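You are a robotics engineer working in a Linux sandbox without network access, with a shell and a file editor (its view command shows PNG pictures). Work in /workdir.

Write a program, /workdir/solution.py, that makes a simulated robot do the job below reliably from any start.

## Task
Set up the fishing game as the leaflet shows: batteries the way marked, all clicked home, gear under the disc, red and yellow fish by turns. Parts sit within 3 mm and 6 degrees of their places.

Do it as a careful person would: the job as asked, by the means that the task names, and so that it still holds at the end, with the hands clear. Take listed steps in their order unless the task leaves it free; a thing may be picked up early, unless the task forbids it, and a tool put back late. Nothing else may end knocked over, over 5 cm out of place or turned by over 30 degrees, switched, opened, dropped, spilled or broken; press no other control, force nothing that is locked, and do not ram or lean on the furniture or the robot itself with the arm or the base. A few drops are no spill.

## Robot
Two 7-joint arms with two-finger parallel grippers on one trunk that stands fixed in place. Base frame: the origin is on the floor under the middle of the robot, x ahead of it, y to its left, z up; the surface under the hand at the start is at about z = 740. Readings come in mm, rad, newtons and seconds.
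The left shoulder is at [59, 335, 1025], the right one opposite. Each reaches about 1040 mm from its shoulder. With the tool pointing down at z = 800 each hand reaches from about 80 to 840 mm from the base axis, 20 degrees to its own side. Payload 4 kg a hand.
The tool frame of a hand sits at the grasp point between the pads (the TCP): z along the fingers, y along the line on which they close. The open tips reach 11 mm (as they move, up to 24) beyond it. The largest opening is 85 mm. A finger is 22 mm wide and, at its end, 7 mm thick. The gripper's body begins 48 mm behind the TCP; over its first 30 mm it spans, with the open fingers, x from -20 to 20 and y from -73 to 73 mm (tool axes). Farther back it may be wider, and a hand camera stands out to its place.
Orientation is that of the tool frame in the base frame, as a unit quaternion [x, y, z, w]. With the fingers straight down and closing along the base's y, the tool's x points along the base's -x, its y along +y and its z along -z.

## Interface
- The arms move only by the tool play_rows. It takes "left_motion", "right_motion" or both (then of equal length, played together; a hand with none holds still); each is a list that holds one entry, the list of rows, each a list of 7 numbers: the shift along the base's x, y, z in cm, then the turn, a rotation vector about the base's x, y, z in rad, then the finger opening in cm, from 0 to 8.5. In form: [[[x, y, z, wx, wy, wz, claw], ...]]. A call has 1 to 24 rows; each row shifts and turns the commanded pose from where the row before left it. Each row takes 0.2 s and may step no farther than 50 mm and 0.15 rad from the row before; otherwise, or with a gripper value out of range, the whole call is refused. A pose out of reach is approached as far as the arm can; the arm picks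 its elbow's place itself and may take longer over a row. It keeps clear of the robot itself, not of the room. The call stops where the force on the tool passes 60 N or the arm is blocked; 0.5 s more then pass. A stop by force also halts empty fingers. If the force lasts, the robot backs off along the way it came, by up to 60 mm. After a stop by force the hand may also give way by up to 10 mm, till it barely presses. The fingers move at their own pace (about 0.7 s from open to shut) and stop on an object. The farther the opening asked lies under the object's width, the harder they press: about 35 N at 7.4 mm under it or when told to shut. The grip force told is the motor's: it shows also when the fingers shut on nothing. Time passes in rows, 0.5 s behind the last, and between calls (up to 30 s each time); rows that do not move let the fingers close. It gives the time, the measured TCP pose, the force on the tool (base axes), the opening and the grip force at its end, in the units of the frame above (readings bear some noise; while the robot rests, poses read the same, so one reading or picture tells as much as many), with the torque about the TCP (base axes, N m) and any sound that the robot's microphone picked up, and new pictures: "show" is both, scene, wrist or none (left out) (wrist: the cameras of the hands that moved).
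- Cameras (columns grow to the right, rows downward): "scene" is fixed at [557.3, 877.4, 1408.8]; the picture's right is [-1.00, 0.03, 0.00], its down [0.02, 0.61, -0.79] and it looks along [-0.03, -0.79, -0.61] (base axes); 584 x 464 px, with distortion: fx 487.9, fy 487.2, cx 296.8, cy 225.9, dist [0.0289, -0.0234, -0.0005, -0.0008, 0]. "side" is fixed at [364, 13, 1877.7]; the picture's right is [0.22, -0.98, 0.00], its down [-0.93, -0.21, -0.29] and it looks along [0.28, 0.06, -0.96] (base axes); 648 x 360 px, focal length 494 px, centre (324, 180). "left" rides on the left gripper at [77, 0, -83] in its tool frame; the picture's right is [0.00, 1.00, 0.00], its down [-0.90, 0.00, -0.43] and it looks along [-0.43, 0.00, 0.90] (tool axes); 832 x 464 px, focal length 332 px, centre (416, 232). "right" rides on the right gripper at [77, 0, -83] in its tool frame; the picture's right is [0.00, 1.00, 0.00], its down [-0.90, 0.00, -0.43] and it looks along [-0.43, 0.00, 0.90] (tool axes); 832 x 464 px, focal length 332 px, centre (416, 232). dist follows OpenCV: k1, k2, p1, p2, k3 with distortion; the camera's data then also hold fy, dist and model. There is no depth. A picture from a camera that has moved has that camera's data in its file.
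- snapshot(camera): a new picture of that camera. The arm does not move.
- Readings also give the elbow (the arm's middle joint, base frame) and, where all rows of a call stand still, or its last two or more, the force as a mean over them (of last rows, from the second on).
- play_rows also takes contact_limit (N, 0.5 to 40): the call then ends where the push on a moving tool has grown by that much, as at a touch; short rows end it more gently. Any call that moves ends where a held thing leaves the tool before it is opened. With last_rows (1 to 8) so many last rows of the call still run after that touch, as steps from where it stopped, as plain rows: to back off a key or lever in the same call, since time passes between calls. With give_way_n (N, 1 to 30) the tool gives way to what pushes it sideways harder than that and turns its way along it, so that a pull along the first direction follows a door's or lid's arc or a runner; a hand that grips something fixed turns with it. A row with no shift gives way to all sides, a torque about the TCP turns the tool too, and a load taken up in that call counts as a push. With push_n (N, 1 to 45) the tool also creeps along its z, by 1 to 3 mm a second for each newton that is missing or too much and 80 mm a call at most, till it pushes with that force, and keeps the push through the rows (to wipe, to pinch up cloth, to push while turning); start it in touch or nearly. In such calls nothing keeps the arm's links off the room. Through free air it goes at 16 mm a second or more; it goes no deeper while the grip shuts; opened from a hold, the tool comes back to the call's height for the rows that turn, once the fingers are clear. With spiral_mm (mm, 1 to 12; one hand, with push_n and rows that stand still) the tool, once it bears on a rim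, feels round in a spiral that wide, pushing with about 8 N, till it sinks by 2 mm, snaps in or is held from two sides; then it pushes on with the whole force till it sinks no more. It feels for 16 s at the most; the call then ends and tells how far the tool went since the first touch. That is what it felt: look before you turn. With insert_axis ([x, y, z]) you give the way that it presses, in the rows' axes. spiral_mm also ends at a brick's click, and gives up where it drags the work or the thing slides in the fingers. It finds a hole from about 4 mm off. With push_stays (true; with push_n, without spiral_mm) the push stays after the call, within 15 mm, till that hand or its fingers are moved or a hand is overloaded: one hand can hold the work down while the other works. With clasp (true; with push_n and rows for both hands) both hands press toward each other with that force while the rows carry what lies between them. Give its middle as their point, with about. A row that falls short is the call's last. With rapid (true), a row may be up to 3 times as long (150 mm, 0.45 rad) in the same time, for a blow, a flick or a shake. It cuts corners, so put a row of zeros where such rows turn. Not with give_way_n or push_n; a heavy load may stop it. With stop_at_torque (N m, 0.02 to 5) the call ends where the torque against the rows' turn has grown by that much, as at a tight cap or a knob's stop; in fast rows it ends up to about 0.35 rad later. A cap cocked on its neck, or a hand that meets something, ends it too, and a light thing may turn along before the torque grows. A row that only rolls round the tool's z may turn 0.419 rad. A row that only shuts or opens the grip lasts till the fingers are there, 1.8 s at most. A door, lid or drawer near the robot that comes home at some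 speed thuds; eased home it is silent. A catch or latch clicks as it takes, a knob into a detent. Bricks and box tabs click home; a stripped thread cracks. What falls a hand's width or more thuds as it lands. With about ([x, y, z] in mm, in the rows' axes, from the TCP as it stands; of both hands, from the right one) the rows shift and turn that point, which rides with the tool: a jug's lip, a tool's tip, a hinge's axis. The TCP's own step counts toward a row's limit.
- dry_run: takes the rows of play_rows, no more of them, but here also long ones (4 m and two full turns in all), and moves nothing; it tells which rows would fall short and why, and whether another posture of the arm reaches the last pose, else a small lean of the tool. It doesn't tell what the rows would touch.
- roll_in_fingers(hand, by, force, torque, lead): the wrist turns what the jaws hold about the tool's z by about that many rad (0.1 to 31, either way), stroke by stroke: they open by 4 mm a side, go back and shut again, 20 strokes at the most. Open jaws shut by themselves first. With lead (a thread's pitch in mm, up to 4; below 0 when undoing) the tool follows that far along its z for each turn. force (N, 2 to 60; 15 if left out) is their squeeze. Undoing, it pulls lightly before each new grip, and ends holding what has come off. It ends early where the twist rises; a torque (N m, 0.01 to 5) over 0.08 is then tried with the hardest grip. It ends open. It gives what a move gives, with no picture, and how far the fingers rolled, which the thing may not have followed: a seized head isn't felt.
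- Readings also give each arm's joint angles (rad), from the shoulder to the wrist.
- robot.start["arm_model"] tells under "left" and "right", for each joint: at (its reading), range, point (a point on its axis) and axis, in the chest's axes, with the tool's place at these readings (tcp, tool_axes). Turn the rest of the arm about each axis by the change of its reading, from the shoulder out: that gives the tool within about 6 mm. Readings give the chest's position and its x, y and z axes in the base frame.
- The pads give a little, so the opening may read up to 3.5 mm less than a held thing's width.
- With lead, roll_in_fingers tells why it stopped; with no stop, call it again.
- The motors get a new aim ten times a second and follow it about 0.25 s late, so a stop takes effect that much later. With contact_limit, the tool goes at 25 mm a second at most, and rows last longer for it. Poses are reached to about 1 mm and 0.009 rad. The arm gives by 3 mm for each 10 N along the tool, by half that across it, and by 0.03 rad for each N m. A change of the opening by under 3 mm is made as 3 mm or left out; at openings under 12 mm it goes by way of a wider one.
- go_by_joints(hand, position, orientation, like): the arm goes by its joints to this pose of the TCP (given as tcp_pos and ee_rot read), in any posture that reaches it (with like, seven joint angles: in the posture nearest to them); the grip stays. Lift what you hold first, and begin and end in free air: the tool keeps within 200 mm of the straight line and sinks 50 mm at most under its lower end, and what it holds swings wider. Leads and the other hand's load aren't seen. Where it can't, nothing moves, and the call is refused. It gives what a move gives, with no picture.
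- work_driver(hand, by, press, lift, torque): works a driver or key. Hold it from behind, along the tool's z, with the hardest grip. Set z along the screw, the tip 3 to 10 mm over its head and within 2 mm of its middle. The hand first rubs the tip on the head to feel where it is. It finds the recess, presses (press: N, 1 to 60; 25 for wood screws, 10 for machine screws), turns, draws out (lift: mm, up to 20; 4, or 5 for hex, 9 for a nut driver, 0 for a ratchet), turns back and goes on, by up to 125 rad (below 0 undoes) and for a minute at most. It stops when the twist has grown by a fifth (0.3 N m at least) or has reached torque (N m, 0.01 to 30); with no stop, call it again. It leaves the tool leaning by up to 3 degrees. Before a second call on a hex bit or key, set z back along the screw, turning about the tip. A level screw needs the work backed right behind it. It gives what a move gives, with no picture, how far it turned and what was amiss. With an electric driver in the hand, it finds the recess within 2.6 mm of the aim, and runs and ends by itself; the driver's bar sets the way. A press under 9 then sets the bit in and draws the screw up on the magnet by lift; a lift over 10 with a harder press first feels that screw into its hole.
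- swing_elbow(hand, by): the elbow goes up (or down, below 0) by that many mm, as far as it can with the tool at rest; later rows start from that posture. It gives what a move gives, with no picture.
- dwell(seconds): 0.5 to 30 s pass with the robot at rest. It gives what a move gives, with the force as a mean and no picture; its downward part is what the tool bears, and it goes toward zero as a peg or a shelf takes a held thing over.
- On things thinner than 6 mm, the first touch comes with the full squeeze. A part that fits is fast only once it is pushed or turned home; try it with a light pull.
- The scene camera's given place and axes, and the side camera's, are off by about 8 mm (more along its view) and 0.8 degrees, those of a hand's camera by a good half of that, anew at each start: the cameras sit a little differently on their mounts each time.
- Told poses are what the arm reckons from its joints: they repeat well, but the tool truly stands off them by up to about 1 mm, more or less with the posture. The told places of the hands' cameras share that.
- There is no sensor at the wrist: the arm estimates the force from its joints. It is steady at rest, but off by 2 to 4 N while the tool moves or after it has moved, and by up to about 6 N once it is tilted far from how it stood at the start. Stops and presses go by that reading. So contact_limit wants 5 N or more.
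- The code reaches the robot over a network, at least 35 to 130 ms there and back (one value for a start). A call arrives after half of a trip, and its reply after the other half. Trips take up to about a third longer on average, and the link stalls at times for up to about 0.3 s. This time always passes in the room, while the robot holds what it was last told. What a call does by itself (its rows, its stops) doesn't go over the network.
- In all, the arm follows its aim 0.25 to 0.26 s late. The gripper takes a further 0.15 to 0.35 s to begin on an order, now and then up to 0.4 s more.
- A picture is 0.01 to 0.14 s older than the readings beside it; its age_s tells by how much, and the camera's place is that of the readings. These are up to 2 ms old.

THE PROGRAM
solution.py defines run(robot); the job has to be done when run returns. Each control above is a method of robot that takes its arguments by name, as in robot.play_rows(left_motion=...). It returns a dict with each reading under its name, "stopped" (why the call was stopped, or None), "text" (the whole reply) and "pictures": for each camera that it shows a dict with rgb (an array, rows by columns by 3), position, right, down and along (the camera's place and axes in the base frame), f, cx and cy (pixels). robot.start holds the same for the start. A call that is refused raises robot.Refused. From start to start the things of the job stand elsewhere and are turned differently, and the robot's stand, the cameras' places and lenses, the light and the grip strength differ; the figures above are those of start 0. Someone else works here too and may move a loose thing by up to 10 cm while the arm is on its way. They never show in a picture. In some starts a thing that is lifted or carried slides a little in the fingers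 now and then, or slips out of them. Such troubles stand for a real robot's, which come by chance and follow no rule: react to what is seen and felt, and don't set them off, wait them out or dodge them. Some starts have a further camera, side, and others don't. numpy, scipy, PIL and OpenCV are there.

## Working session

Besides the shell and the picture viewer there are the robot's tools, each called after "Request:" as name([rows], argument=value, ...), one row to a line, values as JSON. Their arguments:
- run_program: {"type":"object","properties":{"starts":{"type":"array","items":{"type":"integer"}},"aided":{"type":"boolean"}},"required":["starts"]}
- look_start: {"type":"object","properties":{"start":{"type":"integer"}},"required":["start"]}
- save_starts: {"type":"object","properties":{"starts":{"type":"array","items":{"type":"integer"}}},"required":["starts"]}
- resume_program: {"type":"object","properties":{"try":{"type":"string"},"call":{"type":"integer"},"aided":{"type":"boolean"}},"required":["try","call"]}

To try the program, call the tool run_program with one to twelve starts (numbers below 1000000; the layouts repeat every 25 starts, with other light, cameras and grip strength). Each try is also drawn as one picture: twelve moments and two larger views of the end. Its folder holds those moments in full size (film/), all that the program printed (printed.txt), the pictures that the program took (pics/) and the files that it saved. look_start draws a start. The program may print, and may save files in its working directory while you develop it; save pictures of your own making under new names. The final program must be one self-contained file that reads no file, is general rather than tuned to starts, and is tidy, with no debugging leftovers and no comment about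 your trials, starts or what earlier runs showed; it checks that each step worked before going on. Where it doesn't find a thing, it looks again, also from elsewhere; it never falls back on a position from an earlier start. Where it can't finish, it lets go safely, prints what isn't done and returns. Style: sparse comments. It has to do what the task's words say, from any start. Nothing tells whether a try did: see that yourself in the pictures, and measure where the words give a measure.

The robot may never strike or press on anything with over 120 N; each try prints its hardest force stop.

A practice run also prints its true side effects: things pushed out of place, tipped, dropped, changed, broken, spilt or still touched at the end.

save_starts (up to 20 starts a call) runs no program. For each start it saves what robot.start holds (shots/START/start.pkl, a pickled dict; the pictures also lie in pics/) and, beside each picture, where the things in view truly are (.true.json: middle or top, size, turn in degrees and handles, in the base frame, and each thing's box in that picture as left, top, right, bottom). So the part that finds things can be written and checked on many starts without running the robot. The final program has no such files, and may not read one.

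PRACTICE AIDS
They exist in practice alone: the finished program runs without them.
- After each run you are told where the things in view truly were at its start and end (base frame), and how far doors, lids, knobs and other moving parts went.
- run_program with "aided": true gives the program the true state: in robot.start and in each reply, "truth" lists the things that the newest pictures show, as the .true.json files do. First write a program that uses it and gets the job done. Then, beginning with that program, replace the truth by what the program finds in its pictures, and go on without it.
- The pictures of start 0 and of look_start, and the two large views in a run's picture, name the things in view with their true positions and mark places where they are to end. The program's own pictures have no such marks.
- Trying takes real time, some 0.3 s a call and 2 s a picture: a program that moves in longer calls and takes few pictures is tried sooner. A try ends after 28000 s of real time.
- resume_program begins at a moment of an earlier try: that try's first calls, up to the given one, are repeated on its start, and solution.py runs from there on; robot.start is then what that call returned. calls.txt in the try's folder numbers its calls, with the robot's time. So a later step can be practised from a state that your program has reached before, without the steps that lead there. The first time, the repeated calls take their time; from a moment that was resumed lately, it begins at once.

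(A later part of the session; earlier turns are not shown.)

```bash
cd /workdir && ls && cat build.sh && ls runs 2>/dev/null | tail -5; ls | head -50
```

```text
__pycache__
build.sh
dev
mont.py
pics
runs
shots
solution.py
src
start0
tmp
tools_layout.py
tools_montage.py
#!/bin/bash
cd /workdir
if [ "$1" != final ]; then cat src/*.py dev/debug.py > solution.py; echo "DROPS = dict(${1:-})" >> solution.py
else cat src/*.py | grep -v '# dbg$' > solution.py; fi
python3 -m py_compile solution.py && wc -l solution.py
027_start2021
027_start2022
027_start2023
027_start2024
028_start2021
__pycache__
build.sh
dev
mont.py
pics
runs
shots
solution.py
src
start0
tmp
tools_layout.py
tools_montage.py
```

```bash
cd /workdir && ls runs/028_start2021; cat runs/028_start2021/out.txt 2>/dev/null | tail -50; sed -n 60,100p runs/027_start2021/calls.txt; cat runs/027_start2021/printed.txt | head -60
```

```text
calls.pkl
calls.txt
film
film.png
log.pkl
out.txt
pics
printed.txt
solution.py
671s p110 c306  put yellow fish short -0.6 TRUE d[-0.5 -0.4 -0.3] yaw 1.0 tilt 0
671s p110 c306  in_place True yellow fish [1, 0]
671s p110 c306 DONE yellow fish cpu 3
671s p110 c306   plan yellow fish 2.1 (0.1s) left w 24 [768.   69.1 783.4] yaw 9 tilt 20 -> seat [ 566.  -181.9  818.2] yaw -17 tilt 20 | thing [771.   69.6 740. ] yaw -111 tilt 0 TRUE d[-1.  -0.4 -0. ] yaw -106.0 tilt 0
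677s p111 c309   plan yellow fish 1.7 (0.1s) left w 24 [768.4  68.2 783.4] yaw 11 tilt 20 -> seat [ 566.  -181.9  818.2] yaw -17 tilt 20 | thing [771.4  68.8 740. ] yaw -109 tilt 0 TRUE d[-0.6 -1.2 -0. ] yaw -106.0 tilt 0
685s p113 c313    held [771.7  68.5 740. ] yaw -105 tilt 0 TRUE d[-0.4 -0.4 -0. ] yaw -107.0 tilt 0
687s p113 c314  took w 24.5
692s p114 c315    held [ 568.9 -182.4  840. ] yaw -133 tilt 0 TRUE d[-1.1 -0.4 -0. ] yaw -135.0 tilt 0
695s p115 c317    held [ 568.1 -183.3  803.4] yaw -134 tilt 0 TRUE d[-0.8 -0.3  0.4] yaw -135.0 tilt 0
695s p115 c317   lined 0.8 [129.0, 0.9] [ 538.2 -137.8  739.4] yaw 3 tilt 0 TRUE d[-0.8 -0.9 -0.2] yaw 3.0 tilt 0
706s p116 c322  put yellow fish short -0.2 TRUE d[-0.6 -0.2 -0.7] yaw -136.0 tilt 0
706s p116 c322  in_place True yellow fish [1, 0]
706s p116 c322 DONE yellow fish cpu 2
706s p116 c322   plan rod 0.9 (0.3s) right w 5.4 [ 589.5 -329.9  889. ] yaw -94 tilt 10 -> seat [681.2 -66.5 898.5] yaw -12 tilt 10 | thing [ 589.4 -330.1  749.6] yaw -79 tilt 0 TRUE d[ 1.5 -0.1 -0.4] yaw -92.0 tilt 0
718s p117 c326   plan rod 0.4 (0.1s) right w 5.4 [ 590.5 -330.4  889.4] yaw -94 tilt 10 -> seat [681.2 -66.5 898.5] yaw -12 tilt 10 | thing [ 590.5 -330.5  750. ] yaw -79 tilt 0 TRUE d[ 2.5 -0.5 -0. ] yaw -92.0 tilt 0
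721s p118 c328   plan rod 0.5 (0.1s) right w 5.4 [ 590.4 -330.1  889.4] yaw -88 tilt 10 -> seat [681.2 -66.5 898.5] yaw -12 tilt 10 | thing [ 590.4 -330.2  750. ] yaw -73 tilt 0 TRUE d[ 2.4 -0.2 -0. ] yaw -92.0 tilt 0
728s p120 c332    held [ 590.2 -330.4  750. ] yaw -89 tilt 0 TRUE d[ 2.5 -0.5  0. ] yaw -92.0 tilt 0
730s p120 c333  took w 5.2
735s p121 c334    held [681.3 -65.6 821.1] yaw 3 tilt 0 TRUE d[0.4 2.2 0.1] yaw 0.0 tilt 1
738s p122 c336    held [681.4 -65.1 803.9] yaw 3 tilt 0 TRUE d[ 0.5  2.7 -0.1] yaw 0.0 tilt 1
738s p122 c336   lined 0.7 [128.0, 0.99] [ 538.9 -136.7  739.9] yaw 3 tilt 0 TRUE d[-0.2  0.4  0.4] yaw 3.0 tilt 0
749s p123 c341  put rod short 0.1 TRUE d[-0.4  2.4 -0.1] yaw -1.0 tilt 0
749s p123 c341  in_place True rod [1, 0]
749s p123 c341 DONE rod cpu 3
749s p123 c341   plan rod 0.6 (0.2s) right w 5.4 [ 592.6 -274.9  888.4] yaw 49 tilt 0 -> seat [ 688.1 -193.4  898.2] yaw 138 tilt 0 | thing [ 592.8 -274.8  750. ] yaw -86 tilt 0 TRUE d[ 2.7 -0.9  0. ] yaw -92.0 tilt 0
765s p124 c347   plan rod 0.1 (0.1s) right w 5.4 [ 592.7 -274.3  888.3] yaw 49 tilt 0 -> seat [ 688.2 -192.9  898.4] yaw 138 tilt 0 | thing [ 592.7 -274.3  749.9] yaw -86 tilt 0 TRUE d[ 2.7 -0.3 -0.1] yaw -92.0 tilt 0
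772s p126 c351    held [ 592.8 -274.   749.9] yaw -86 tilt 0 TRUE d[ 2.9  0.  -0.1] yaw -92.0 tilt 0
774s p126 c352  took w 5.2
779s p127 c353    held [ 687.8 -192.8  808.8] yaw 4 tilt 0 TRUE d[-0.2  3.3 -0.2] yaw -2.0 tilt 0
779s p127 c353   lined 0.0 [131.0, 0.85] [ 537.6 -137.8  739.9] yaw 3 tilt 0 TRUE d[-1.4 -0.3  0.4] yaw 3.0 tilt 0
790s p128 c358  put rod short -0.4 TRUE d[-0.6  2.9 -0. ] yaw -2.0 tilt 0
790s p128 c358  in_place True rod [1, 0]
790s p128 c358 DONE rod cpu 2
797s p129 c360  in_place True red fish [1, 0]
797s p129 c360  in_place True red fish [1, 0]
797s p129 c360  in_place True red fish [1, 0]
797s p129 c360  in_place True yellow fish [1, 0]
797s p129 c360  in_place True yellow fish [1, 0]
797s p129 c360  in_place True yellow fish [1, 0]
797s p129 c360  in_place True rod [1, 0]
797s p129 c360  in_place True rod [1, 0]
806s p130 c364  in_place True red fish [1, 0]
806s p130 c364  in_place True red fish [1, 0]
806s p130 c364  in_place True red fish [1, 0]
806s p130 c364  in_place True yellow fish [1, 0]
806s p130 c364  in_place True yellow fish [1, 0]
806s p130 c364  in_place True yellow fish [1, 0]
806s p130 c364  in_place True rod [1, 0]
806s p130 c364  in_place True rod [1, 0]
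815s p130 c368 END 313 MB
60 133.4 s play_rows
61 134.9 s play_rows
62 136.8 s play_rows
63 138.5 s play_rows
64 141.1 s play_rows
65 143.4 s play_rows
66 144.6 s play_rows
67 146.1 s play_rows
68 148.7 s play_rows
69 151.3 s play_rows
70 154.9 s play_rows
71 156.1 s play_rows
72 159.7 s play_rows
73 161.7 s play_rows
74 163.5 s swing_elbow
75 166.5 s play_rows
76 169.5 s play_rows
77 170.7 s swing_elbow
78 173.5 s play_rows
79 178.4 s swing_elbow
80 181.2 s play_rows
81 185.7 s play_rows
82 188.1 s play_rows
83 189.7 s play_rows
84 190.9 s play_rows
85 193.8 s play_rows
86 199.7 s play_rows
87 201.9 s play_rows
88 203.9 s play_rows
89 205.9 s play_rows
90 207.3 s play_rows
91 208.8 s play_rows
92 214.6 s play_rows
93 217.8 s play_rows
94 218.9 s play_rows
95 222.3 s play_rows
96 224.5 s play_rows
97 227.5 s play_rows
98 229.6 s play_rows
99 234.6 s play_rows
100 237.2 s play_rows
Trying again: the battery has slipped out of the fingers.
Trying again: no hand can take the battery.
Trying again: no hand can take the battery.
Trying again: no hand can take the battery.
Trying again: no hand can take the battery.
Trying again: no hand can take the battery.
Trying again: no hand can take the battery.
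Trying again: no hand can take the battery.
Trying again: no hand can take the battery.
Trying again: no hand can take the battery.
Trying again: no hand can take the battery.
Trying again: no hand can take the battery.
Trying again: no hand can take the battery.
Trying again: no hand can take the battery.
Stopped: the battery could not be fitted. Not fitted: battery, cover, gear, disc, hub cap, red fish, red fish, red fish, yellow fish, yellow fish, yellow fish, rod, rod.
```

```bash
cd /workdir && cat src/60_job.py; cat dev/debug.py
```

```text
# ---------------------------------------------------------------- the job

OFFSETS = [0 * X, 0 * X] + [sign * way for way in (1.3 * X, 1.3 * Y, 3.5 * X, 3 * Y, 6.5 * X) for sign in (1, -1)]


def close_to(a, b, distance, angle):
    return norm(a[:3, 3] - b[:3, 3]) < distance and turn_between(a, b) < angle


class Job:
    def __init__(self, robot):
        self.arms = [Arm(robot, "left"), Arm(robot, "right")]
        self.scene = Scene()
        self.planner = Planner(self.scene, self.arms)
        self.arm, self.seats, self.troubles = self.arms[1], [], 0
        self.view = self.first_hold = self.lost = None
        self.known = []

    # ---- moving and looking

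    def go(self, *poses, look=False, **options):
        if look:
            options.update(rest=2, show="wrist")
        if not self.arm.move(*poses, **options):
            self.check_hold()
            self.planner.failed.append((self.arm, poses[-1]))
            raise Trouble(f"the {self.arm.name} arm stopped short")
        self.check_hold()
        if look:
            self.view = View(*self.arm.picture())
            if self.scene.held:
                self.see_held()
            self.scene.notice(self.view)

    def check_hold(self):
        if self.scene.held and self.arm.width < self.arm.opening + 2:
            self.lost, self.scene.held = self.scene.held, None
            self.lost.attach(None)
            self.scene.things.remove(self.lost)
            raise Trouble(f"the {self.lost.kind.name} has slipped out of the fingers")

    def way_to(self, goal):
        """Poses that lead to the goal, with a part in the hand by way of a detour if that is the safer."""
        arm, held = self.arm, self.scene.held
        if held and norm(goal[:2, 3] - arm.aim[:2, 3]) > 80:
            start, end = (apply(pose @ held.place, held.kind.middle) for pose in (arm.aim, goal))
            radius = norm((apply(held.pose, held.kind.hull) - held.middle)[:, :2]).max()
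            for corner in self.planner.routes(start, end, radius)[:15]:
                out, back = norm((corner - start)[:2]), norm((end - corner)[:2])
                poses = arm.path([goal], 29 * norm((end - start)[:2]) / (out + back))
                aside = (corner - (back * start + out * end) / (out + back)) * (1, 1, 0)
                parts = np.interp(np.linspace(0, out + back, len(poses) + 1), (0, out, out + back), (0, 1, 0))
                poses = [shifted(pose, part * aside) for pose, part in zip(poses, parts[1:])]
                if all(self.planner.has_room(arm, pose) and arm.strain(arm.eased(pose), 1.1) < np.inf
                       for pose in poses):
                    return poses
        return arm.path([goal], 29)

    def travel(self, goal, look=True):
        """Goes to the goal, or to a pose above it, over all that is near the way or may be moved there."""
        arm, relief = self.arm, self.scene.relief()
        movable = Relief([thing for thing in self.scene.things
                          if thing.kind.grips and not thing.carrier and thing.middle[2] < TABLE + 40])
        body = np.vstack([WRIST[::2], *fingers(round(arm.opening))])
        if self.scene.held:
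            body = np.vstack([body, apply(self.scene.held.place, self.scene.held.kind.hull)])
        poses = [arm.aim] + self.way_to(goal)
        for _ in range(2):
            overlaps = [max(relief.overlap(apply(pose, body), 30), movable.overlap(apply(pose, body), 100))
                        for pose in poses]
            needs = np.array(poses)[:, 2, 3] + np.maximum(np.add(overlaps, 18), 0)
            tops = np.minimum(np.maximum.accumulate(needs), np.maximum.accumulate(needs[::-1])[::-1])
            poses = [arm.eased(shifted(pose, (top - pose[2, 3]) * Z))
                     for pose, top in zip(poses, maximum_filter1d(tops, 5))]
        poses = self.column(arm.aim, poses[0][2, 3]) + poses
        # The elbow wanders off as the tool turns, and faster if the tool leans.
        leaning = angle_between(np.array(poses)[:, :3, 2], -Z).max() > 25
        stage = 8 if leaning else len(poses) if self.scene.held else 12
        for done in range(0, len(poses), stage):
            arm.raise_elbow(110 if self.scene.held else 50)
            self.go(*poses[done:done + stage], look=look and done + stage >= len(poses))
        arm.raise_elbow(110)

    def column(self, foot, top):
        """Poses straight up from the foot to the height top."""
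        return [self.arm.eased(shifted(foot, rise * Z)) for rise in spaced(0, top - foot[2, 3], 35)]

    def come_down(self, goal):
        poses = self.column(goal, self.arm.aim[2, 3])[::-1]
        self.go(*poses[:-1] or poses, rest=2)
        self.go(poses[-1], step=10, look=True, contact_limit=12)

    def over(self, goal):
        """Whether the hand is in the column over the goal."""
        return close_to(self.arm.eased(shifted(goal, (self.arm.aim[2, 3] - goal[2, 3]) * Z)), self.arm.aim, 8, 12)

    def mend_posture(self):
        arm, here = self.arm, self.arm.aim
        for x, y, z in ((400, 360, 1060), (340, 380, 1080), (440, 480, 1020)):
            if arm.flipped:
                free = pointing_down((x, y * arm.side, z), 90 * arm.side)
                with suppress(Trouble):
                    self.travel(free, look=False)
                with suppress(Trouble):
                    if arm.pose[2, 3] > TABLE + 200:
                        arm.unwind(free)
                        self.travel(arm.eased(pointing_down(here[:3, 3], 90 * arm.side)), look=False)

    def use(self, arm):
        if arm is not self.arm:
            self.travel(self.arm.home, look=False)
            self.arm = arm

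    def look_at(self, place, yaw, height=200):
        """A look at a place on the table; the yaw counts from the shoulder's bearing."""
        if not self.scene.held:
            self.use(min(self.arms, key=lambda arm: norm(place - arm.shoulder[:2]) - 130 * (arm is self.arm)))
        away = place - self.arm.shoulder[:2]
        place = self.arm.shoulder[:2] + unit(away) * np.clip(norm(away), 330, 760)
        place[1] = np.clip(place[1], -480 if self.arm.side < 0 else -220, 480 if self.arm.side > 0 else 220)
        self.travel(self.arm.eased(pointing_down((*place, TABLE + height), heading(away) + self.arm.side * yaw)))

    def look_around(self, place):
        for yaw in (180, 70, 290):
            self.look_at(place[:2], yaw, 160)
            yield self.view

    def searching(self, kind):
        """Looks near the hand, then all over the table, at last closely and from several sides."""
        here = self.arm.pose[:2, 3]
        spots = sorted((np.array((x, y)) for x in (420, 720) for y in (-430, -140, 140, 430)),
                       key=lambda spot: norm(spot - here))
        if kind is BASE:
            yield self.look_at(self.scene.base.middle[:2], 180, 250)
        for place, yaw in [(here, 180), (here, 70), (here, 290)] + [(spot, 180) for spot in spots]:
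            yield self.look_at(place, yaw, 250)
        for place in spots:
            yield self.seek(kind, place) if kind.grips else self.look_at(place, 70, 250)

    def find(self, kind):
        for _ in chain([None], self.searching(kind)):
            if self.scene.loose(kind):
                return self.scene.loose(kind)
        raise Missing(f"no {kind.name} is to be seen")

    def seek(self, kind, place):
        self.scene.hunt(kind, place, list(self.look_around(place)), self.known)

    def risk(self, thing):
        """Notes the part that has to be looked for if the next step fails."""
        self.lost, self.known = thing, [other for other in self.scene.things if other is not thing]

    # ---- first looks

    def snap(self, pose):
        self.travel(pose, look=False)
        self.go(self.arm.aim, rest=1, show="wrist")
        return self.arm.picture()

    def calibrate_arm(self, shots):
        arm = self.arm
        for x, y in ((580, 230), (520, 60), (620, -60), (450, 200)):
            shots.append(self.snap(arm.eased(pointing_down((x, y * arm.side, 1020), -90 * arm.side))))
            view = View(*shots[-1])
            match, base = rough_base(view, BASE, view.clear)
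            if match < 0.55:
                continue
            for yaw in (-90 * arm.side, 90 * arm.side):
                away = apply(base, BASE.middle)[:2] - polar(10, yaw) - arm.shoulder[:2]
                place = arm.shoulder[:2] + unit(away) * min(norm(away), 660)
                shots.append(self.snap(pointing_down((*place, 935), yaw)))
            views = [View(*shot) for shot in shots[-3:]]
            match, base = max((rough_base(view, BASE, view.clear) for view in views), key=first)
            calibrate(arm.camera, views, base)
            if arm.camera.calibrated:
                return
        raise Missing("the base is not to be seen")

    def survey(self):
        shots = [arm.picture() for arm in self.arms]
        for shot in shots:
            View(*shot)
        for arm in self.arms:
            self.arm = arm
            self.mend_posture()
            shots.append(self.snap(pointing_down((580, 360 * arm.side, 1020), 90 * arm.side)))
        for arm in self.arms:
            self.travel(self.arm.home, look=False)
            self.arm = arm
            self.calibrate_arm(shots)
        views = [View(*shot) for shot in shots]
        self.scene.things += find_leaflet(views)
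        for view in views:
            self.scene.notice(view)

    def read_mark(self, y):
        """The heading, on the base, of the red plus end of the battery that is drawn in a bay."""
        base = self.scene.base
        for yaw in (None, 180, 90, 270):
            self.find(BASE)
            if yaw:
                self.look_at(apply(base.pose, (132, y, 0))[:2], yaw, 170)
                self.find(BASE)
            ends = [base.view.project(apply(base.pose, box(x - 4, x + 4, y - 5, y + 5, 20, 20, 1))) for x in (140, 124)]
            outer, inner = ((sample(base.view.tones, np.round(end)) & RED > 0).mean() for end in ends)
            if abs(outer - inner) > 0.3:
                return 0 if outer > inner else 180
        raise Missing("the marks in the battery bays cannot be read")

    # ---- taking

    def measure_hold(self):
        """Measures how the part lies between the fingers."""
        thing, view = self.scene.held, self.view
        axes, clear = view.tool[:3, :3], self.scene.clear_for(view, thing)
        sights = [(view, thing.kind.pieces, clear, 1)]
        thing.refit(sights, (3, 0.3, 0.2, 0.3, 0.3, 0.5), (10, 4, 2), axes)
        if thing.kind.marks is not None:
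            thing.spin(view, clear)
            thing.refit(sights, (1, 0.3, 0.1, 0.1, 0.1, 3), (3, 2), axes)
        self.first_hold = thing.place, view
        del view.depth[thing]

    def see_held(self):
        if self.first_hold:
            self.scene.held.place = slid(self.scene.held.kind, *self.first_hold, self.view)
        else:
            self.measure_hold()

    def approach(self, seat):
        """Brings a hand over a part for the seat, till a close look bears the plan out."""
        thing = None
        for _ in range(12):
            self.mend_posture()
            self.find(BASE)
            things = self.find(seat.kind)
            strays = [stray for stray in self.scene.in_the_way(BASE, self.scene.base.pose) if stray in things]
            things, daring = (strays, 2) if strays else (things, min(self.troubles // 2, 2))
            plan = self.planner.next_move([thing] if thing in things else things, seat, daring)
            if not plan.arm:
                self.risk(things[0])
                self.drag(things[0])
                continue
            thing = plan.thing
            hover = shifted(thing.pose @ inverse(plan.hold), HOVER * Z)
            self.use(plan.arm)
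            self.arm.opening = self.planner.gape(plan.width)
            if not self.over(hover):
                self.travel(hover)
                if self.scene.base.doubted:
                    self.planner.failed.append((self.arm, hover))
            elif abs(self.arm.aim[2, 3] - hover[2, 3]) > 15:
                self.come_down(hover)
            elif thing.view is self.view:
                return plan
            else:
                self.planner.failed.append((self.arm, hover))
        raise Trouble(f"no hand can take the {seat.kind.name}")

    def touch(self, arm, tool, thing, force, rise=0):
        """Brings the shut fingers down on a part that stands up to rise above the pose; gives how high they end."""
        self.use(arm)
        arm.opening, planned = 0, thing.pose
        if not self.over(tool):
            self.travel(shifted(tool, HOVER * Z))
            tool = shifted(tool, thing.middle - apply(planned, thing.kind.middle))
            if thing not in self.scene.things or not self.over(tool):
                raise Trouble(f"the {thing.kind.name} has moved")
        self.go(*self.column(shifted(tool, (rise + 7) * Z), arm.aim[2, 3])[::-1], step=12, rest=3)
        arm.move(shifted(tool, -(6 + 0.7 * force) * Z), step=min(force / 5, 2.5), contact_limit=force)
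        return arm.pose[2, 3] - tool[2, 3]

    def drag(self, thing):
        if thing.view is not self.view or not thing.sights:
            self.look_at(thing.middle[:2], 180, 160)
        arm, tool, way = self.planner.dragging(thing)
        self.touch(arm, tool, thing, 5)
        arm.move(shifted(arm.aim, way * Z), shifted(arm.aim, way), step=5, rest=2, contact_limit=20)
        self.go(shifted(arm.aim, 15 * Z), step=5)
        thing.pose, thing.sights = shifted(thing.pose, (arm.pose - tool)[:3, 3] * (1, 1, 0)), []
        arm.opening = 50
        self.travel(arm.eased(shifted(arm.aim, HOVER * Z)))

    def take(self, plan):
        arm, thing = self.arm, plan.thing
        tool = thing.pose @ inverse(plan.hold)
        self.go(shifted(tool, (arm.aim[2, 3] - tool[2, 3]) * Z), shifted(tool, 35 * Z), step=20, rest=2)
        self.risk(thing)
        touched = not arm.move(tool, step=5, rest=2, contact_limit=8, show="wrist")
        view = View(*arm.picture())
        if touched and arm.pose[2, 3] > tool[2, 3] + 2.5:
            self.planner.failed.append((arm, tool))
            raise Trouble(f"the fingers met something above the {thing.kind.name}")
        if view.edges(thing.kind.pieces, thing.pose, self.scene.clear_for(view, thing), 10)[3] < 0.25:
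            raise Trouble(f"the {thing.kind.name} is not between the fingers")
        if touched:
            self.go(shifted(arm.aim, 1.5 * Z))
        arm.set_fingers(plan.width - 9)
        if abs(arm.width - plan.width) > 3:
            self.planner.failed.append((arm, tool))
            arm.set_fingers(self.planner.gape(plan.width))
            raise Trouble(f"the fingers did not close on the {thing.kind.name}")
        thing.attach(arm)
        thing.place[1, 3] = plan.hold[1, 3]
        self.scene.held, arm.clicked = thing, False
        self.scene.due.add(thing.kind)
        self.first_hold = self.lost = None
        self.go(arm.aim, look=True)
< truncated lines 309-380 >
....held.attach(None)
        self.scene.held = None
        self.arm.set_fingers(self.arm.width + (4 if self.arm.width > 13 else 10))

    def in_place(self, seat, lead=1):
        """Whether the part is in its seat; looks from other sides till the views that say so have this lead."""
        votes = 0
        self.off = []  # dbg
        for _ in chain([self.view], self.look_around(seat.part.middle)):
            self.find(BASE)
            votes += {True: 1, None: 0, False: -1}[self.scene.sits(self.view, seat.part)]
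            self.off += [votes, 0]  # dbg
            if votes >= lead:
                break
        return votes >= 0

    def press(self, seat, force):
        """Presses the part with shut fingers; tells whether it went down to its place."""
        relief = self.scene.relief(seat.part)
        arm, tool = self.planner.touching(top_of(seat.kind, seat.pose), heading(seat.carrier.pose[:, 0]), relief)
        if not arm:
            raise Trouble(f"no hand can press the {seat.kind.name}")
        arm.clicked = False
        down = self.touch(arm, tool, seat.part, force, seat.proud) < 2.5
        self.short = arm.pose[2, 3] - tool[2, 3]  # dbg
        self.go(shifted(arm.aim, 20 * Z), step=10)
        if down:
            seat.part.place[2, 3] = seat.place[2, 3]
        arm.opening = 40
        self.go(shifted(arm.aim, (HOVER - 20) * Z), look=True)
        return down

    def send_home(self, seat):
        if seat.clicks:
            return self.press(seat, 22) and self.arm.clicked or self.press(seat, 32)
        return not (seat.kind is GEAR and seat.part.fallen) or self.press(seat, 8)

    # ---- troubles

    def set_down(self):
        """Puts what the hand holds on the table or, failing that, on whatever is under it."""
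        arm, thing, relief = self.arm, self.scene.held, self.scene.relief()
        spots = [(cost + 5 * rank, spot) for rank, rest in enumerate(thing.kind.rests)
                 for cost, spot in self.planner.spots(thing, rest, relief)]
        plan = self.planner.transfer(thing, spots, relief)
        with suppress(Trouble):
            if plan.arm:
                self.put(plan)
        if self.scene.held:
            arm.move(shifted(arm.aim, (TABLE - arm.aim[2, 3]) * Z), step=4, contact_limit=7)
            self.let_go()
            self.risk(thing)

    def recover(self, seat):
        """Frees the hand, and looks for a part that is not where it was thought to be."""
        if self.scene.held:
            self.set_down()
        self.travel(self.arm.eased(shifted(self.arm.aim, max(TABLE + 170 - self.arm.aim[2, 3], 0) * Z)), look=False)
        self.arm.opening = 70
        self.mend_posture()
        lost, self.lost = self.lost, None
        for thing in self.scene.things:
            thing.sights = []
        self.travel(self.arm.aim)
        if not lost:
            return
        over_seat = self.scene.loose(BASE) and norm((lost.middle - apply(seat.pose, seat.kind.middle))[:2]) < 15
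        if over_seat and lost.kind is not DISC:
            self.scene.things = [thing for thing in self.scene.things if thing in self.known] + [lost]
            self.enter(seat, lost)
            lost.fallen = True
        else:
            self.seek(lost.kind, lost.middle)

    def unseat(self, seat):
        """Gives up a part that does not sit as it should, and finds out how it lies."""
        part, seat.part, seat.home = seat.part, None, False
        self.scene.seated.remove(part)
        self.scene.things = [thing for thing in self.scene.things if thing is not part]
        print(f"The {part.kind.name} does not sit in its place.")
        self.seek(part.kind, part.middle)

    # ---- the steps

    def fill(self, seat):
        if not seat.part:
            plan = self.approach(seat)
            self.take(plan)
            self.put(plan)
            seat.home = bool(seat.part) and seat.clicks and self.arm.clicked
        if seat.part and not seat.home:
            seat.home = self.in_place(seat, 2 if self.troubles else 1) and self.send_home(seat)
            seat.part.fallen = False
            if not seat.home:
                self.unseat(seat)
        return seat.home

    def fit_part(self, seat):
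        upset, self.troubles = False, 0
        self.scene.due.add(seat.kind)
        for _ in range(16):
            try:
                if upset:
                    self.recover(seat)
                    upset = False
                if self.fill(seat):
                    return
            except Trouble as trouble:
                upset, self.troubles = True, self.troubles + 1
                print(f"Trying again: {trouble}.")
        raise Missing(f"the {seat.kind.name} could not be fitted")

    def lay_out(self):
        """The leaflet's steps, in its order."""
        base = self.scene.base
        for y, release in ((15, 9.3), (-15, 14)):
            place = flat(132, y, 32.8, self.read_mark(y)) @ frame((-0.7, 0, 0), ON_SIDE)
            self.seats.append(Seat(BATTERY, base, place, 8, clicks=True, release=release, proud=9))
        self.seats += [Seat(COVER, base, flat(132, 0, 28), 18, np.inf, clicks=True),
                       Seat(GEAR, base, flat(58, 0, 20), 11, np.inf),
                       Seat(DISC, base, flat(0, 0, 23), 42, np.inf),
                       Seat(CAP, base, flat(0, 0, 64), 9, clicks=True),
                       *[Seat(RED_FISH, None, flat(*at, 12), 15, 0.8) for at in POCKETS[::2]],
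                       *[Seat(YELLOW_FISH, None, flat(*at, 12), 15, 0.8) for at in POCKETS[1::2]],
                       *[Seat(ROD, base, flat(*at, 20), 30, 0.8) for at in SOCKETS]]

    def assemble(self):
        self.survey()
        self.lay_out()
        for _ in range(3):
            for seat in self.seats:
                if not seat.carrier:
                    seat.carrier, = [thing for thing in self.scene.seated if thing.kind is DISC]
                self.fit_part(seat)
            for yaw in (90, 270):
                self.look_at(self.scene.base.middle[:2], yaw, 190)
                for seat in self.seats:
                    if seat.kind in (RED_FISH, YELLOW_FISH, ROD) and seat.part and not self.in_place(seat):
                        self.unseat(seat)
            if all(seat.home for seat in self.seats):
                return
        raise Missing("some parts do not stay in their places")

    def stand_clear(self):
        for _ in range(3):
            with suppress(Trouble, Missing):
                if self.scene.held:
                    self.set_down()
                self.travel(self.arm.home, look=False)
                return


def run(robot):
    job = Job(robot)
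    try:
        job.assemble()
    except Exception as problem:
        left = ", ".join(seat.kind.name for seat in job.seats if not seat.home) if job.seats else "all parts"
        print(f"Stopped: {problem}. Not fitted: {left or 'nothing, but the last check is not done'}.")
    job.stand_clear()


import pickle, time, traceback
_run = run
def run(robot):
    np.set_printoptions(precision=1, suppress=True, linewidth=250)
    LOG = []; out = open('out.txt', 'w'); S = dict(t=0, job=None, truth=None); CALLS = []
    NAMES = {'fishing game base': BASE, 'drive gear': GEAR, 'pond disc': DISC, 'red toy fish': RED_FISH, 'yellow toy fish': YELLOW_FISH, 'toy fishing rod': ROD, 'round battery': BATTERY, 'battery cover': COVER, 'hub cap': CAP, 'parts holder': HOLDER}
    def P(*a): print(f"{S['t']:.0f}s p{len(LOG) - 1} c{len(CALLS)}", *a, file=out, flush=True)
    def pp(T): return f"{T[:3, 3]} yaw {wrap(heading(T[:3, 1]) - 90):.0f} tilt {angle_between(T[:3, 2], Z * np.sign(T[2, 2] + .3)):.0f}"
    def tr(th):
        c = [t for t in S['truth'] or [] if NAMES.get(t['name']) is th.kind]
        if not c: return ''
        t = min(c, key=lambda t: norm(t['centre'] - th.middle)); return f"TRUE d{th.middle - t['centre']} yaw {t['yaw']} tilt {t['tilt']}"
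    def pack(r):
        d = {k: v for k, v in r.items() if k not in ('pictures', 'arm_model')}
        d['text'] = '\n'.join(l for l in r.get('text', '').split('\n') if 'heard' in l or 'reach' in l)
        d['pictures'] = {}
        for n in ('left', 'right'):
            if n in r.get('pictures', {}):
                d['pictures'][n] = len(LOG); S['truth'] = r.get('truth')
                LOG.append(dict(tag=f"{r['time_s']:.0f}s", arm=n, png=cv2.imencode('.png', r['pictures'][n]['rgb'])[1], tool=frame(r[n + '_tcp_pos'], Rotation.from_quat(r[n + '_ee_rot']).as_matrix()), w=r[n + '_width'], truth=r.get('truth')))
        return d
    class R:
        start = robot.start; Refused = robot.Refused
        def __getattr__(s, name):
            def f(**k):
                job = S['job']; key = job and job.arm.name + '_motion'
                if name == 'play_rows' and job and job.scene.held and S.get('drop') is not None and 'contact_limit' not in k:
                    rows = k[key][0]; n = S['drop']; S['drop'] -= len(rows)
                    if n < len(rows):
                        S['drop'] = None
                        wide = min(job.arm.width / 10 + 2.2, 8.5)
                        rows = rows[:n] + [x[:6] + [wide] for x in (rows[n:n + 4] + [[0] * 7] * 6)[:6]]
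                        if len(rows) > 24: robot.play_rows(**{key: [rows[:-24]]})
                        robot.play_rows(**{key: [rows[-24:]]}); P('INJECT', job.scene.held.kind.name)
                        r = robot.play_rows(**{key: [[[0] * 6 + [job.arm.opening / 10]] * 4]}); r['stopped'] = 'injected'; S['t'] = r['time_s']
                        CALLS.extend([(name, k, pack(r))] * (2 + (len(rows) > 24))); return r
                r = getattr(robot, name)(**k); S['t'] = r['time_s']; CALLS.append((name, k, pack(r)))
                if name == 'go_by_joints': P('   ' + name, np.degrees(r[k['hand'] + '_joint angles']).round())
                if CALLS[-1][2]['text'] and name != 'swing_elbow': P('   TEXT', CALLS[-1][2]['text'][:260])
                if r['stopped'] and 'as was asked' not in r['stopped']: P('   STOP', r['stopped'][:200])
                return r
            return f
    START = pack(robot.start)
    def hook(cls, name, after):
        f = getattr(cls, name)
        def g(s, *a, **k):
            t = time.process_time()
            try: r = f(s, *a, **k)
            except Trouble as e:
                if not hasattr(e, 'told'): e.told = 1; P('TROUBLE in', name, e, pp(S['job'].arm.pose), 'w', S['job'].arm.width)
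                raise
            after(s, r, time.process_time() - t, *a); return r
        setattr(cls, name, g)
    hook(Planner, 'choose', lambda s, r, t, *a: P('  plan', a[1].kind.name, f'{r.cost:.1f} ({t:.1f}s)', *([r.arm.name, 'w', r.width, pp(r.thing.pose @ inverse(r.hold)), '->', 'seat' if r.seat.carrier else 'TABLE', pp(r.goal @ inverse(r.hold)), '| thing', pp(r.thing.pose), tr(r.thing)] if r.arm else [pp(x.pose) for x in a[0]])))
    hook(Job, 'take', lambda s, r, t, *a: P(' took w', s.arm.width))
    hook(Job, 'see_held', lambda s, r, t, *a: P('   held', *(['SLID', apply(s.scene.held.place, s.scene.held.kind.middle) - apply(s.first_hold[0], s.scene.held.kind.middle), turn_of(s.scene.held.place[:3, :3] @ s.first_hold[0][:3, :3].T)[1].round()] if not np.allclose(s.first_hold[0], s.scene.held.place) else []), pp(s.scene.held.pose), tr(s.scene.held)))
    hook(Job, 'line_up', lambda s, r, t, *a: P('  lined', f'{r.cost:.1f}', np.round(getattr(s.scene.base, 'match', 0), 2).tolist(), pp(s.scene.base.pose), tr(s.scene.base)))
    hook(Job, 'put', lambda s, r, t, *a: P(' put', a[0].thing.kind.name, f"short {getattr(s, 'short', 0):.1f}", tr(a[0].thing)))
    hook(Job, 'press', lambda s, r, t, *a: P(' press', r, f"short {getattr(s, 'short', 0):.1f}", tr(a[0].part)))
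    hook(Job, 'in_place', lambda s, r, t, *a: P(' in_place', r, a[0].kind.name, s.off))
    hook(Job, 'calibrate_arm', lambda s, r, t, *a: P('calibrated', s.arm.name, s.arm.camera.mount[:3, 3]))
    hook(Planner, 'dragging', lambda s, r, t, *a: P('  DRAG', f'({t:.0f}s)', r[0].name, pp(r[1]), r[2]))
    hook(Scene, 'hunt', lambda s, r, t, *a: P('  HUNT', a[0].name, a[1].round(), f'({t:.0f}s)', *[f"{getattr(x, 'match', '')} askew {x.askew} {pp(x.pose)} {tr(x)}" for x in s.of(a[0]) if x not in a[3]]))
    for n in ('approach', 'fill', 'recover'): hook(Job, n, lambda *a: None)
    hook(Job, 'fit_part', lambda s, r, t, *a: P('DONE', a[0].kind.name, f'cpu {t:.0f}'))
    rng = np.random.default_rng(int(1000 * sum(robot.start['left_tcp_pos']) + robot.start['pictures']['left']['rgb'].sum()))
    init, line_up = Job.__init__, Job.line_up
    def inited(s, r): init(s, r); S['job'] = s
    def lined(s, plan):
        if plan.seat.carrier and not hasattr(plan.seat, 'tried'):
            plan.seat.tried = 1
            if rng.random() < DROPS.get(plan.seat.kind.name, DROPS.get('*', 0)): S['drop'] = int(rng.uniform(0, len(s.arm.path([plan.goal @ inverse(plan.hold)], 29)) + 4))
        try: return line_up(s, plan)
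        finally: S['drop'] = None
    Job.__init__, Job.line_up = inited, lined
    fit_part = Job.fit_part
    def fitted(s, seat):
        if hasattr(seat, 'gave_up'): raise Missing('gave up')
        try: fit_part(s, seat)
        except Missing as e:
            if not DROPS or seat.kind is DISC: raise
            seat.gave_up = 1; P('TROUBLE GAVE UP', e); s.stand_clear()
    Job.fit_part = fitted
    assemble = Job.assemble
    def assembled(s):
        try: assemble(s)
        except (Missing, Trouble): raise
        except Exception: P(traceback.format_exc()); print('CRASH', traceback.format_exc()[-300:]); raise
    Job.assemble = assembled
    lay_out = Job.lay_out
    def laid(s):
        if DROPS.get('pre'): Job.read_mark = lambda s, y: 0
        lay_out(s)
        for seat in s.seats[:DROPS.get('pre', 0)]:
            s.scene.things = [t for t in s.scene.things if not (t.kind.grips and norm(t.middle - apply(seat.pose, seat.kind.middle)) < 30)]
            t = Thing(seat.kind, seat.pose); s.scene.things.append(t); s.enter(seat, t); t.place = seat.place; seat.home = True
    Job.lay_out = laid
    notice = Scene.notice
    def noticed(s, view):
        before = list(s.things); notice(s, view)
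        m = [f"-{t.kind.name}{t.middle.round()}" for t in before if t not in s.things and t.view] + [f"+{t.kind.name}{t.middle.round()}t{angle_between(t.pose[:3, 2], Z):.0f}" for t in s.things if t not in before and t.view]
        if m: P('   scene', *m)
        for l in LOG:
            if np.allclose(l['tool'], view.tool) and 'things' not in l: l['things'] = [(t.kind.name, t.pose) for t in s.things]; l['mount'] = view.camera.mount; l['gain'] = view.camera.gain
    Scene.notice = noticed
    try: _run(R())
    except Exception: P(traceback.format_exc()); print('CRASH', traceback.format_exc()[-300:])
    finally:
        P('END', __import__('resource').getrusage(0).ru_maxrss // 1000, 'MB'); pickle.dump(LOG, open('log.pkl', 'wb')); pickle.dump((START, CALLS), open('calls.pkl', 'wb'))
```

```bash
cd /workdir && cat runs/028_start2021/printed.txt; grep -v 'held\|in_place\|lined' runs/028_start2021/out.txt | cut -c1-230 | head -70
```

```text
Trying again: the cover has slipped out of the fingers.
Trying again: the red fish is not between the fingers.
42s p6 c21 calibrated left [ 78.6  -2.1 -82.3]
74s p9 c36 calibrated right [ 73.8  -1.3 -82.4]
74s p9 c36    scene +base[ 580. -136.  776.]t0 +disc[563. 136. 760.]t0 +holder[ 537. -301.  760.]t0 +battery[ 668. -311.  753.]t90 +battery[ 690. -384.  753.]t90 +red fish[451. 289. 760.]t0 +red fish[792. 125. 760.]t0 +red fish[90
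74s p9 c36    scene +cover[ 546. -575.  758.]t0 +hub cap[ 564. -434.  749.]t0 +gear[ 403. -374.  746.]t0
74s p9 c36    scene +yellow fish[408. 227. 760.]t0 +yellow fish[651. 331. 760.]t0
74s p9 c36   plan battery 0.7 (0.1s) right w 25.6 [ 690.9 -383.   772.7] yaw -109 tilt 0 -> seat [ 669.1 -115.3  801.9] yaw -177 tilt 0 | thing [ 690.9 -383.   752.8] yaw 71 tilt 90 TRUE d[-0.1  0.  -0.2] yaw 70.0 tilt 0
87s p10 c39   plan battery 0.3 (0.0s) right w 25.6 [ 690.7 -383.2  772.7] yaw -110 tilt 0 -> seat [ 669.1 -115.3  801.9] yaw -177 tilt 0 | thing [ 690.7 -383.2  752.7] yaw 70 tilt 90 TRUE d[-0.3 -0.2 -0.3] yaw 70.0 tilt 0
92s p11 c41   plan battery 0.3 (0.1s) right w 25.6 [ 691.2 -383.4  772.6] yaw -110 tilt 0 -> seat [ 669.1 -115.3  801.9] yaw -177 tilt 0 | thing [ 691.2 -383.4  752.7] yaw 70 tilt 90 TRUE d[ 0.2 -0.4 -0.3] yaw 70.0 tilt 0
101s p13 c46  took w 25.6
118s p16 c54  put battery short 0.5 TRUE d[-1.5  0.6 -0.4] yaw 3.0 tilt 1
124s p16 c56    TEXT heard: snap
126s p17 c58  press True short -0.5 TRUE d[-1.4 -0.4 -0.4] yaw 3.0 tilt 1
126s p17 c58 DONE battery cpu 4
126s p17 c58   plan battery 2.1 (0.1s) right w 25.6 [ 671.6 -309.8  772.4] yaw -97 tilt 10 -> seat [ 670.1 -145.4  806.5] yaw -177 tilt 0 | thing [ 668.2 -309.4  752.7] yaw 83 tilt 90 TRUE d[ 0.2 -0.4 -0.3] yaw 84.0 tilt 0
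131s p18 c60   plan battery 1.7 (0.1s) right w 25.6 [ 671.5 -310.4  772.4] yaw -96 tilt 10 -> seat [ 670.1 -145.4  806.5] yaw -177 tilt 0 | thing [ 668.  -310.   752.7] yaw 84 tilt 90 TRUE d[ 0.  -1.  -0.3] yaw 84.0 tilt 0
134s p19 c62   plan battery 1.7 (0.1s) right w 25.6 [ 671.6 -310.3  772.4] yaw -96 tilt 10 -> seat [ 670.1 -145.4  806.5] yaw -177 tilt 0 | thing [ 668.1 -309.9  752.7] yaw 84 tilt 90 TRUE d[ 0.1 -0.9 -0.3] yaw 84.0 tilt 0
144s p21 c67  took w 25.9
160s p24 c75  put battery short -0.4 TRUE d[-1.  -0.3 -0.4] yaw 3.0 tilt 5
166s p24 c77    TEXT heard: snap
168s p25 c79  press True short -0.3 TRUE d[-1.1 -0.3 -0.4] yaw 3.0 tilt 8
168s p25 c79 DONE battery cpu 3
168s p25 c79   plan cover 0.6 (0.1s) right w 14 [ 543.8 -574.2  789.9] yaw -111 tilt 0 -> seat [ 669.9 -130.3  817.7] yaw -177 tilt 0 | thing [ 543.8 -574.2  740. ] yaw 69 tilt 0 TRUE d[-2.2 -0.2 -0. ] yaw 70.0 tilt 0
175s p26 c81   plan cover 0.1 (0.1s) right w 14 [ 545.3 -574.4  789.7] yaw -110 tilt 0 -> seat [ 669.9 -130.3  817.7] yaw -177 tilt 0 | thing [ 545.3 -574.4  739.8] yaw 70 tilt 0 TRUE d[-0.7 -0.4 -0.2] yaw 70.0 tilt 0
183s p28 c86  took w 14.0
186s p29 c87 TROUBLE in line_up the cover has slipped out of the fingers [ 653.8 -508.8  836.5] yaw -126 tilt 0 w 5.9
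191s p30 c89    scene +cover[ 613. -537.  758.]t0
211s p33 c96   HUNT cover [ 654. -509.  804.] (0s) [1. 1.] askew False [ 613.5 -536.8  739.9] yaw 60 tilt 0 TRUE d[ 0.5  0.2 -0.1] yaw 60.0 tilt 0
211s p33 c96   plan cover 0.5 (0.0s) right w 14 [ 613.5 -536.8  789.8] yaw -120 tilt 0 -> seat [ 670.9 -128.8  817.8] yaw -177 tilt 0 | thing [ 613.5 -536.8  739.9] yaw 60 tilt 0 TRUE d[ 0.5  0.2 -0.1] yaw 60.0 tilt 0
223s p34 c101   plan cover 0.1 (0.0s) right w 14 [ 613.1 -536.9  789.7] yaw -120 tilt 0 -> seat [ 670.9 -128.8  817.8] yaw -177 tilt 0 | thing [ 613.1 -536.9  739.8] yaw 60 tilt 0 TRUE d[ 0.1  0.1 -0.2] yaw 60.0 tilt 0
232s p36 c106  took w 14.0
248s p38 c112  put cover short 0.8 TRUE d[-1.  -0.1 -1.1] yaw 3.0 tilt 0
259s p40 c116    TEXT heard: snap
262s p41 c118  press True short -0.3 TRUE d[-1.3  0.  -0. ] yaw 3.0 tilt 0
262s p41 c118 DONE cover cpu 8
262s p41 c118   plan gear 2.0 (0.2s) right w 26.7 [ 405.3 -373.9  767.9] yaw -173 tilt 10 -> seat [ 597.6 -133.6  787.9] yaw -177 tilt 10 | thing [ 403.5 -374.1  740. ] yaw 7 tilt 0 TRUE d[ 0.5 -0.1  0.5] yaw -83.0 tilt 0
267s p42 c120   plan gear 1.6 (0.1s) right w 26.7 [ 404.5 -373.5  767.9] yaw -172 tilt 10 -> seat [ 597.6 -133.6  787.9] yaw -177 tilt 10 | thing [ 402.7 -373.7  740. ] yaw 8 tilt 0 TRUE d[-0.3  0.3  0.5] yaw -83.0 tilt 0
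271s p43 c122   plan gear 1.5 (0.1s) right w 26.7 [ 404.5 -373.7  767.9] yaw -173 tilt 10 -> seat [ 597.6 -133.6  787.9] yaw -177 tilt 10 | thing [ 402.7 -373.9  740. ] yaw 7 tilt 0 TRUE d[-0.3  0.1  0.5] yaw -83.0 tilt 0
280s p45 c127  took w 26.8
298s p48 c135  put gear short 0.1 TRUE d[0.2 0.1 0.3] yaw -87.0 tilt 0
298s p48 c135 DONE gear cpu 2
298s p48 c135   plan disc 0.5 (0.1s) left w 34 [563.4 138.2 792.8] yaw 94 tilt 0 -> seat [ 538.2 -136.9  815.5] yaw 108 tilt 0 | thing [563.3 138.2 740.1] yaw -11 tilt 0 TRUE d[-0.6  1.2  0.6] yaw -131.0 tilt 0
309s p49 c139   plan disc 0.1 (0.0s) left w 34 [564.5 136.8 792.5] yaw 94 tilt 0 -> seat [ 538.2 -136.9  815.5] yaw 108 tilt 0 | thing [564.5 136.8 739.8] yaw -11 tilt 0 TRUE d[ 0.5 -0.2  0.3] yaw -131.0 tilt 0
312s p50 c141   plan disc 0.0 (0.0s) left w 34 [564.4 137.  792.5] yaw 94 tilt 0 -> seat [ 538.2 -136.9  815.5] yaw 108 tilt 0 | thing [564.4 137.  739.8] yaw -11 tilt 0 TRUE d[ 0.4 -0.   0.3] yaw -131.0 tilt 0
322s p52 c146  took w 34.0
342s p55 c154  put disc short -0.4 TRUE d[-0.3 -0.4  0.1] yaw -121.0 tilt 0
342s p55 c154 DONE disc cpu 3
342s p55 c154   plan hub cap 0.5 (0.1s) right w 29.7 [ 564.1 -432.8  766.6] yaw -153 tilt 0 -> seat [ 538.4 -137.2  830.3] yaw -147 tilt 0 | thing [ 564.1 -432.8  740. ] yaw -3 tilt 0 TRUE d[ 0.1  0.2 -0. ] yaw -115.0 tilt 0
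353s p56 c158   plan hub cap 0.1 (0.1s) right w 29.7 [ 564.6 -433.2  766.6] yaw -155 tilt 0 -> seat [ 538.4 -137.2  830.3] yaw -147 tilt 0 | thing [ 564.6 -433.2  739.9] yaw -5 tilt 0 TRUE d[ 0.6 -0.2 -0.1] yaw -115.0 tilt 0
357s p57 c160   plan hub cap 0.0 (0.1s) right w 29.7 [ 564.5 -433.   766.6] yaw -155 tilt 0 -> seat [ 538.4 -137.2  830.3] yaw -147 tilt 0 | thing [ 564.5 -433.   739.9] yaw -5 tilt 0 TRUE d[ 0.5 -0.  -0.1] yaw -115.0 tilt 0
366s p59 c165  took w 30.1
380s p61 c171  put hub cap short 1.9 TRUE d[-0.5 -0.1 -2.1] yaw -107.0 tilt 0
388s p62 c174    TEXT heard: snap
391s p63 c176  press True short 0.4 TRUE d[-0.8  0.4 -1.1] yaw -107.0 tilt 0
391s p63 c176 DONE hub cap cpu 3
391s p63 c176   plan red fish 1.0 (0.2s) left w 24 [453.  290.  783.1] yaw -173 tilt 10 -> seat [ 591.2 -137.6  818. ] yaw -1 tilt 10 | thing [451.5 289.8 740. ] yaw -173 tilt 0 TRUE d[-0.5 -0.2 -0. ] yaw -176.0 tilt 0
401s p64 c180   plan red fish 0.5 (0.1s) left w 24 [452.8 289.9 783.1] yaw -173 tilt 10 -> seat [ 591.2 -137.6  818. ] yaw -1 tilt 10 | thing [451.3 289.8 740. ] yaw -173 tilt 0 TRUE d[-0.7 -0.2 -0. ] yaw -176.0 tilt 0
404s p65 c182   plan red fish 0.6 (0.1s) left w 24 [452.4 290.2 783.1] yaw -168 tilt 10 -> seat [ 591.2 -137.6  818. ] yaw -1 tilt 10 | thing [450.9 289.9 740. ] yaw -168 tilt 0 TRUE d[-1.1 -0.1 -0. ] yaw -176.0 tilt 0
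414s p67 c187  took w 23.9
438s p72 c198  put red fish short -0.7 TRUE d[-0.9 -1.8 -0.5] yaw 7.0 tilt 0
438s p72 c198 DONE red fish cpu 3
438s p72 c198   plan red fish 1.3 (0.1s) left w 24 [788.9 125.9 783.3] yaw -50 tilt 20 -> seat [509.6 -89.8 818. ] yaw -116 tilt 20 | thing [790.9 123.6 739.9] yaw 70 tilt 0 TRUE d[-1.1 -3.4 -0.1] yaw 94.0 tilt 0
452s p73 c203   plan red fish 1.2 (0.1s) left w 24 [789.5 128.6 783.4] yaw -47 tilt 20 -> seat [509.4 -92.8 818.5] yaw -146 tilt 20 | thing [791.6 126.4 740. ] yaw 103 tilt 0 TRUE d[-0.4 -0.6 -0. ] yaw 94.0 tilt 0
456s p74 c205 TROUBLE in take the red fish is not between the fingers [789.4 128.2 782.8] yaw -47 tilt 20 w 36.7
461s p75 c207    scene -red fish[792. 126. 760.] +red fish[862. 164. 760.]t0
468s p76 c209    scene -red fish[903. 132. 752.] +red fish[896. 137. 760.]t0
483s p78 c214   HUNT red fish [792. 126. 760.] (0s) [0.9 1. ] askew False [861.9 163.9 740. ] yaw 123 tilt 0 TRUE d[-1.1 -1.1 -0. ] yaw 105.0 tilt 0 [0.9 1. ] askew False [895.9 137.5 740. ] yaw 120 tilt 0 TRUE d[-1.1 -0.5 -0. ] y
483s p78 c214   plan red fish 2.2 (0.1s) left w 24 [856.4 165.1 782.9] yaw 168 tilt 30 -> seat [512.9 -87.3 818. ] yaw 48 tilt 30 | thing [861.9 163.9 740. ] yaw 123 tilt 0 TRUE d[-1.1 -1.1 -0. ] yaw 105.0 tilt 0
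490s p79 c217   plan red fish 1.8 (0.1s) left w 24 [856.9 164.6 782.9] yaw 167 tilt 30 -> seat [511.6 -86.5 818. ] yaw 63 tilt 30 | thing [862.4 163.3 740. ] yaw 107 tilt 0 TRUE d[-0.6 -1.7 -0. ] yaw 105.0 tilt 0
493s p80 c219   plan red fish 1.8 (0.1s) left w 24 [857.2 164.6 782.9] yaw 167 tilt 30 -> seat [511.6 -86.5 818. ] yaw 63 tilt 30 | thing [862.7 163.3 740. ] yaw 107 tilt 0 TRUE d[-0.3 -1.7 -0. ] yaw 105.0 tilt 0
502s p82 c224  took w 24.5
```

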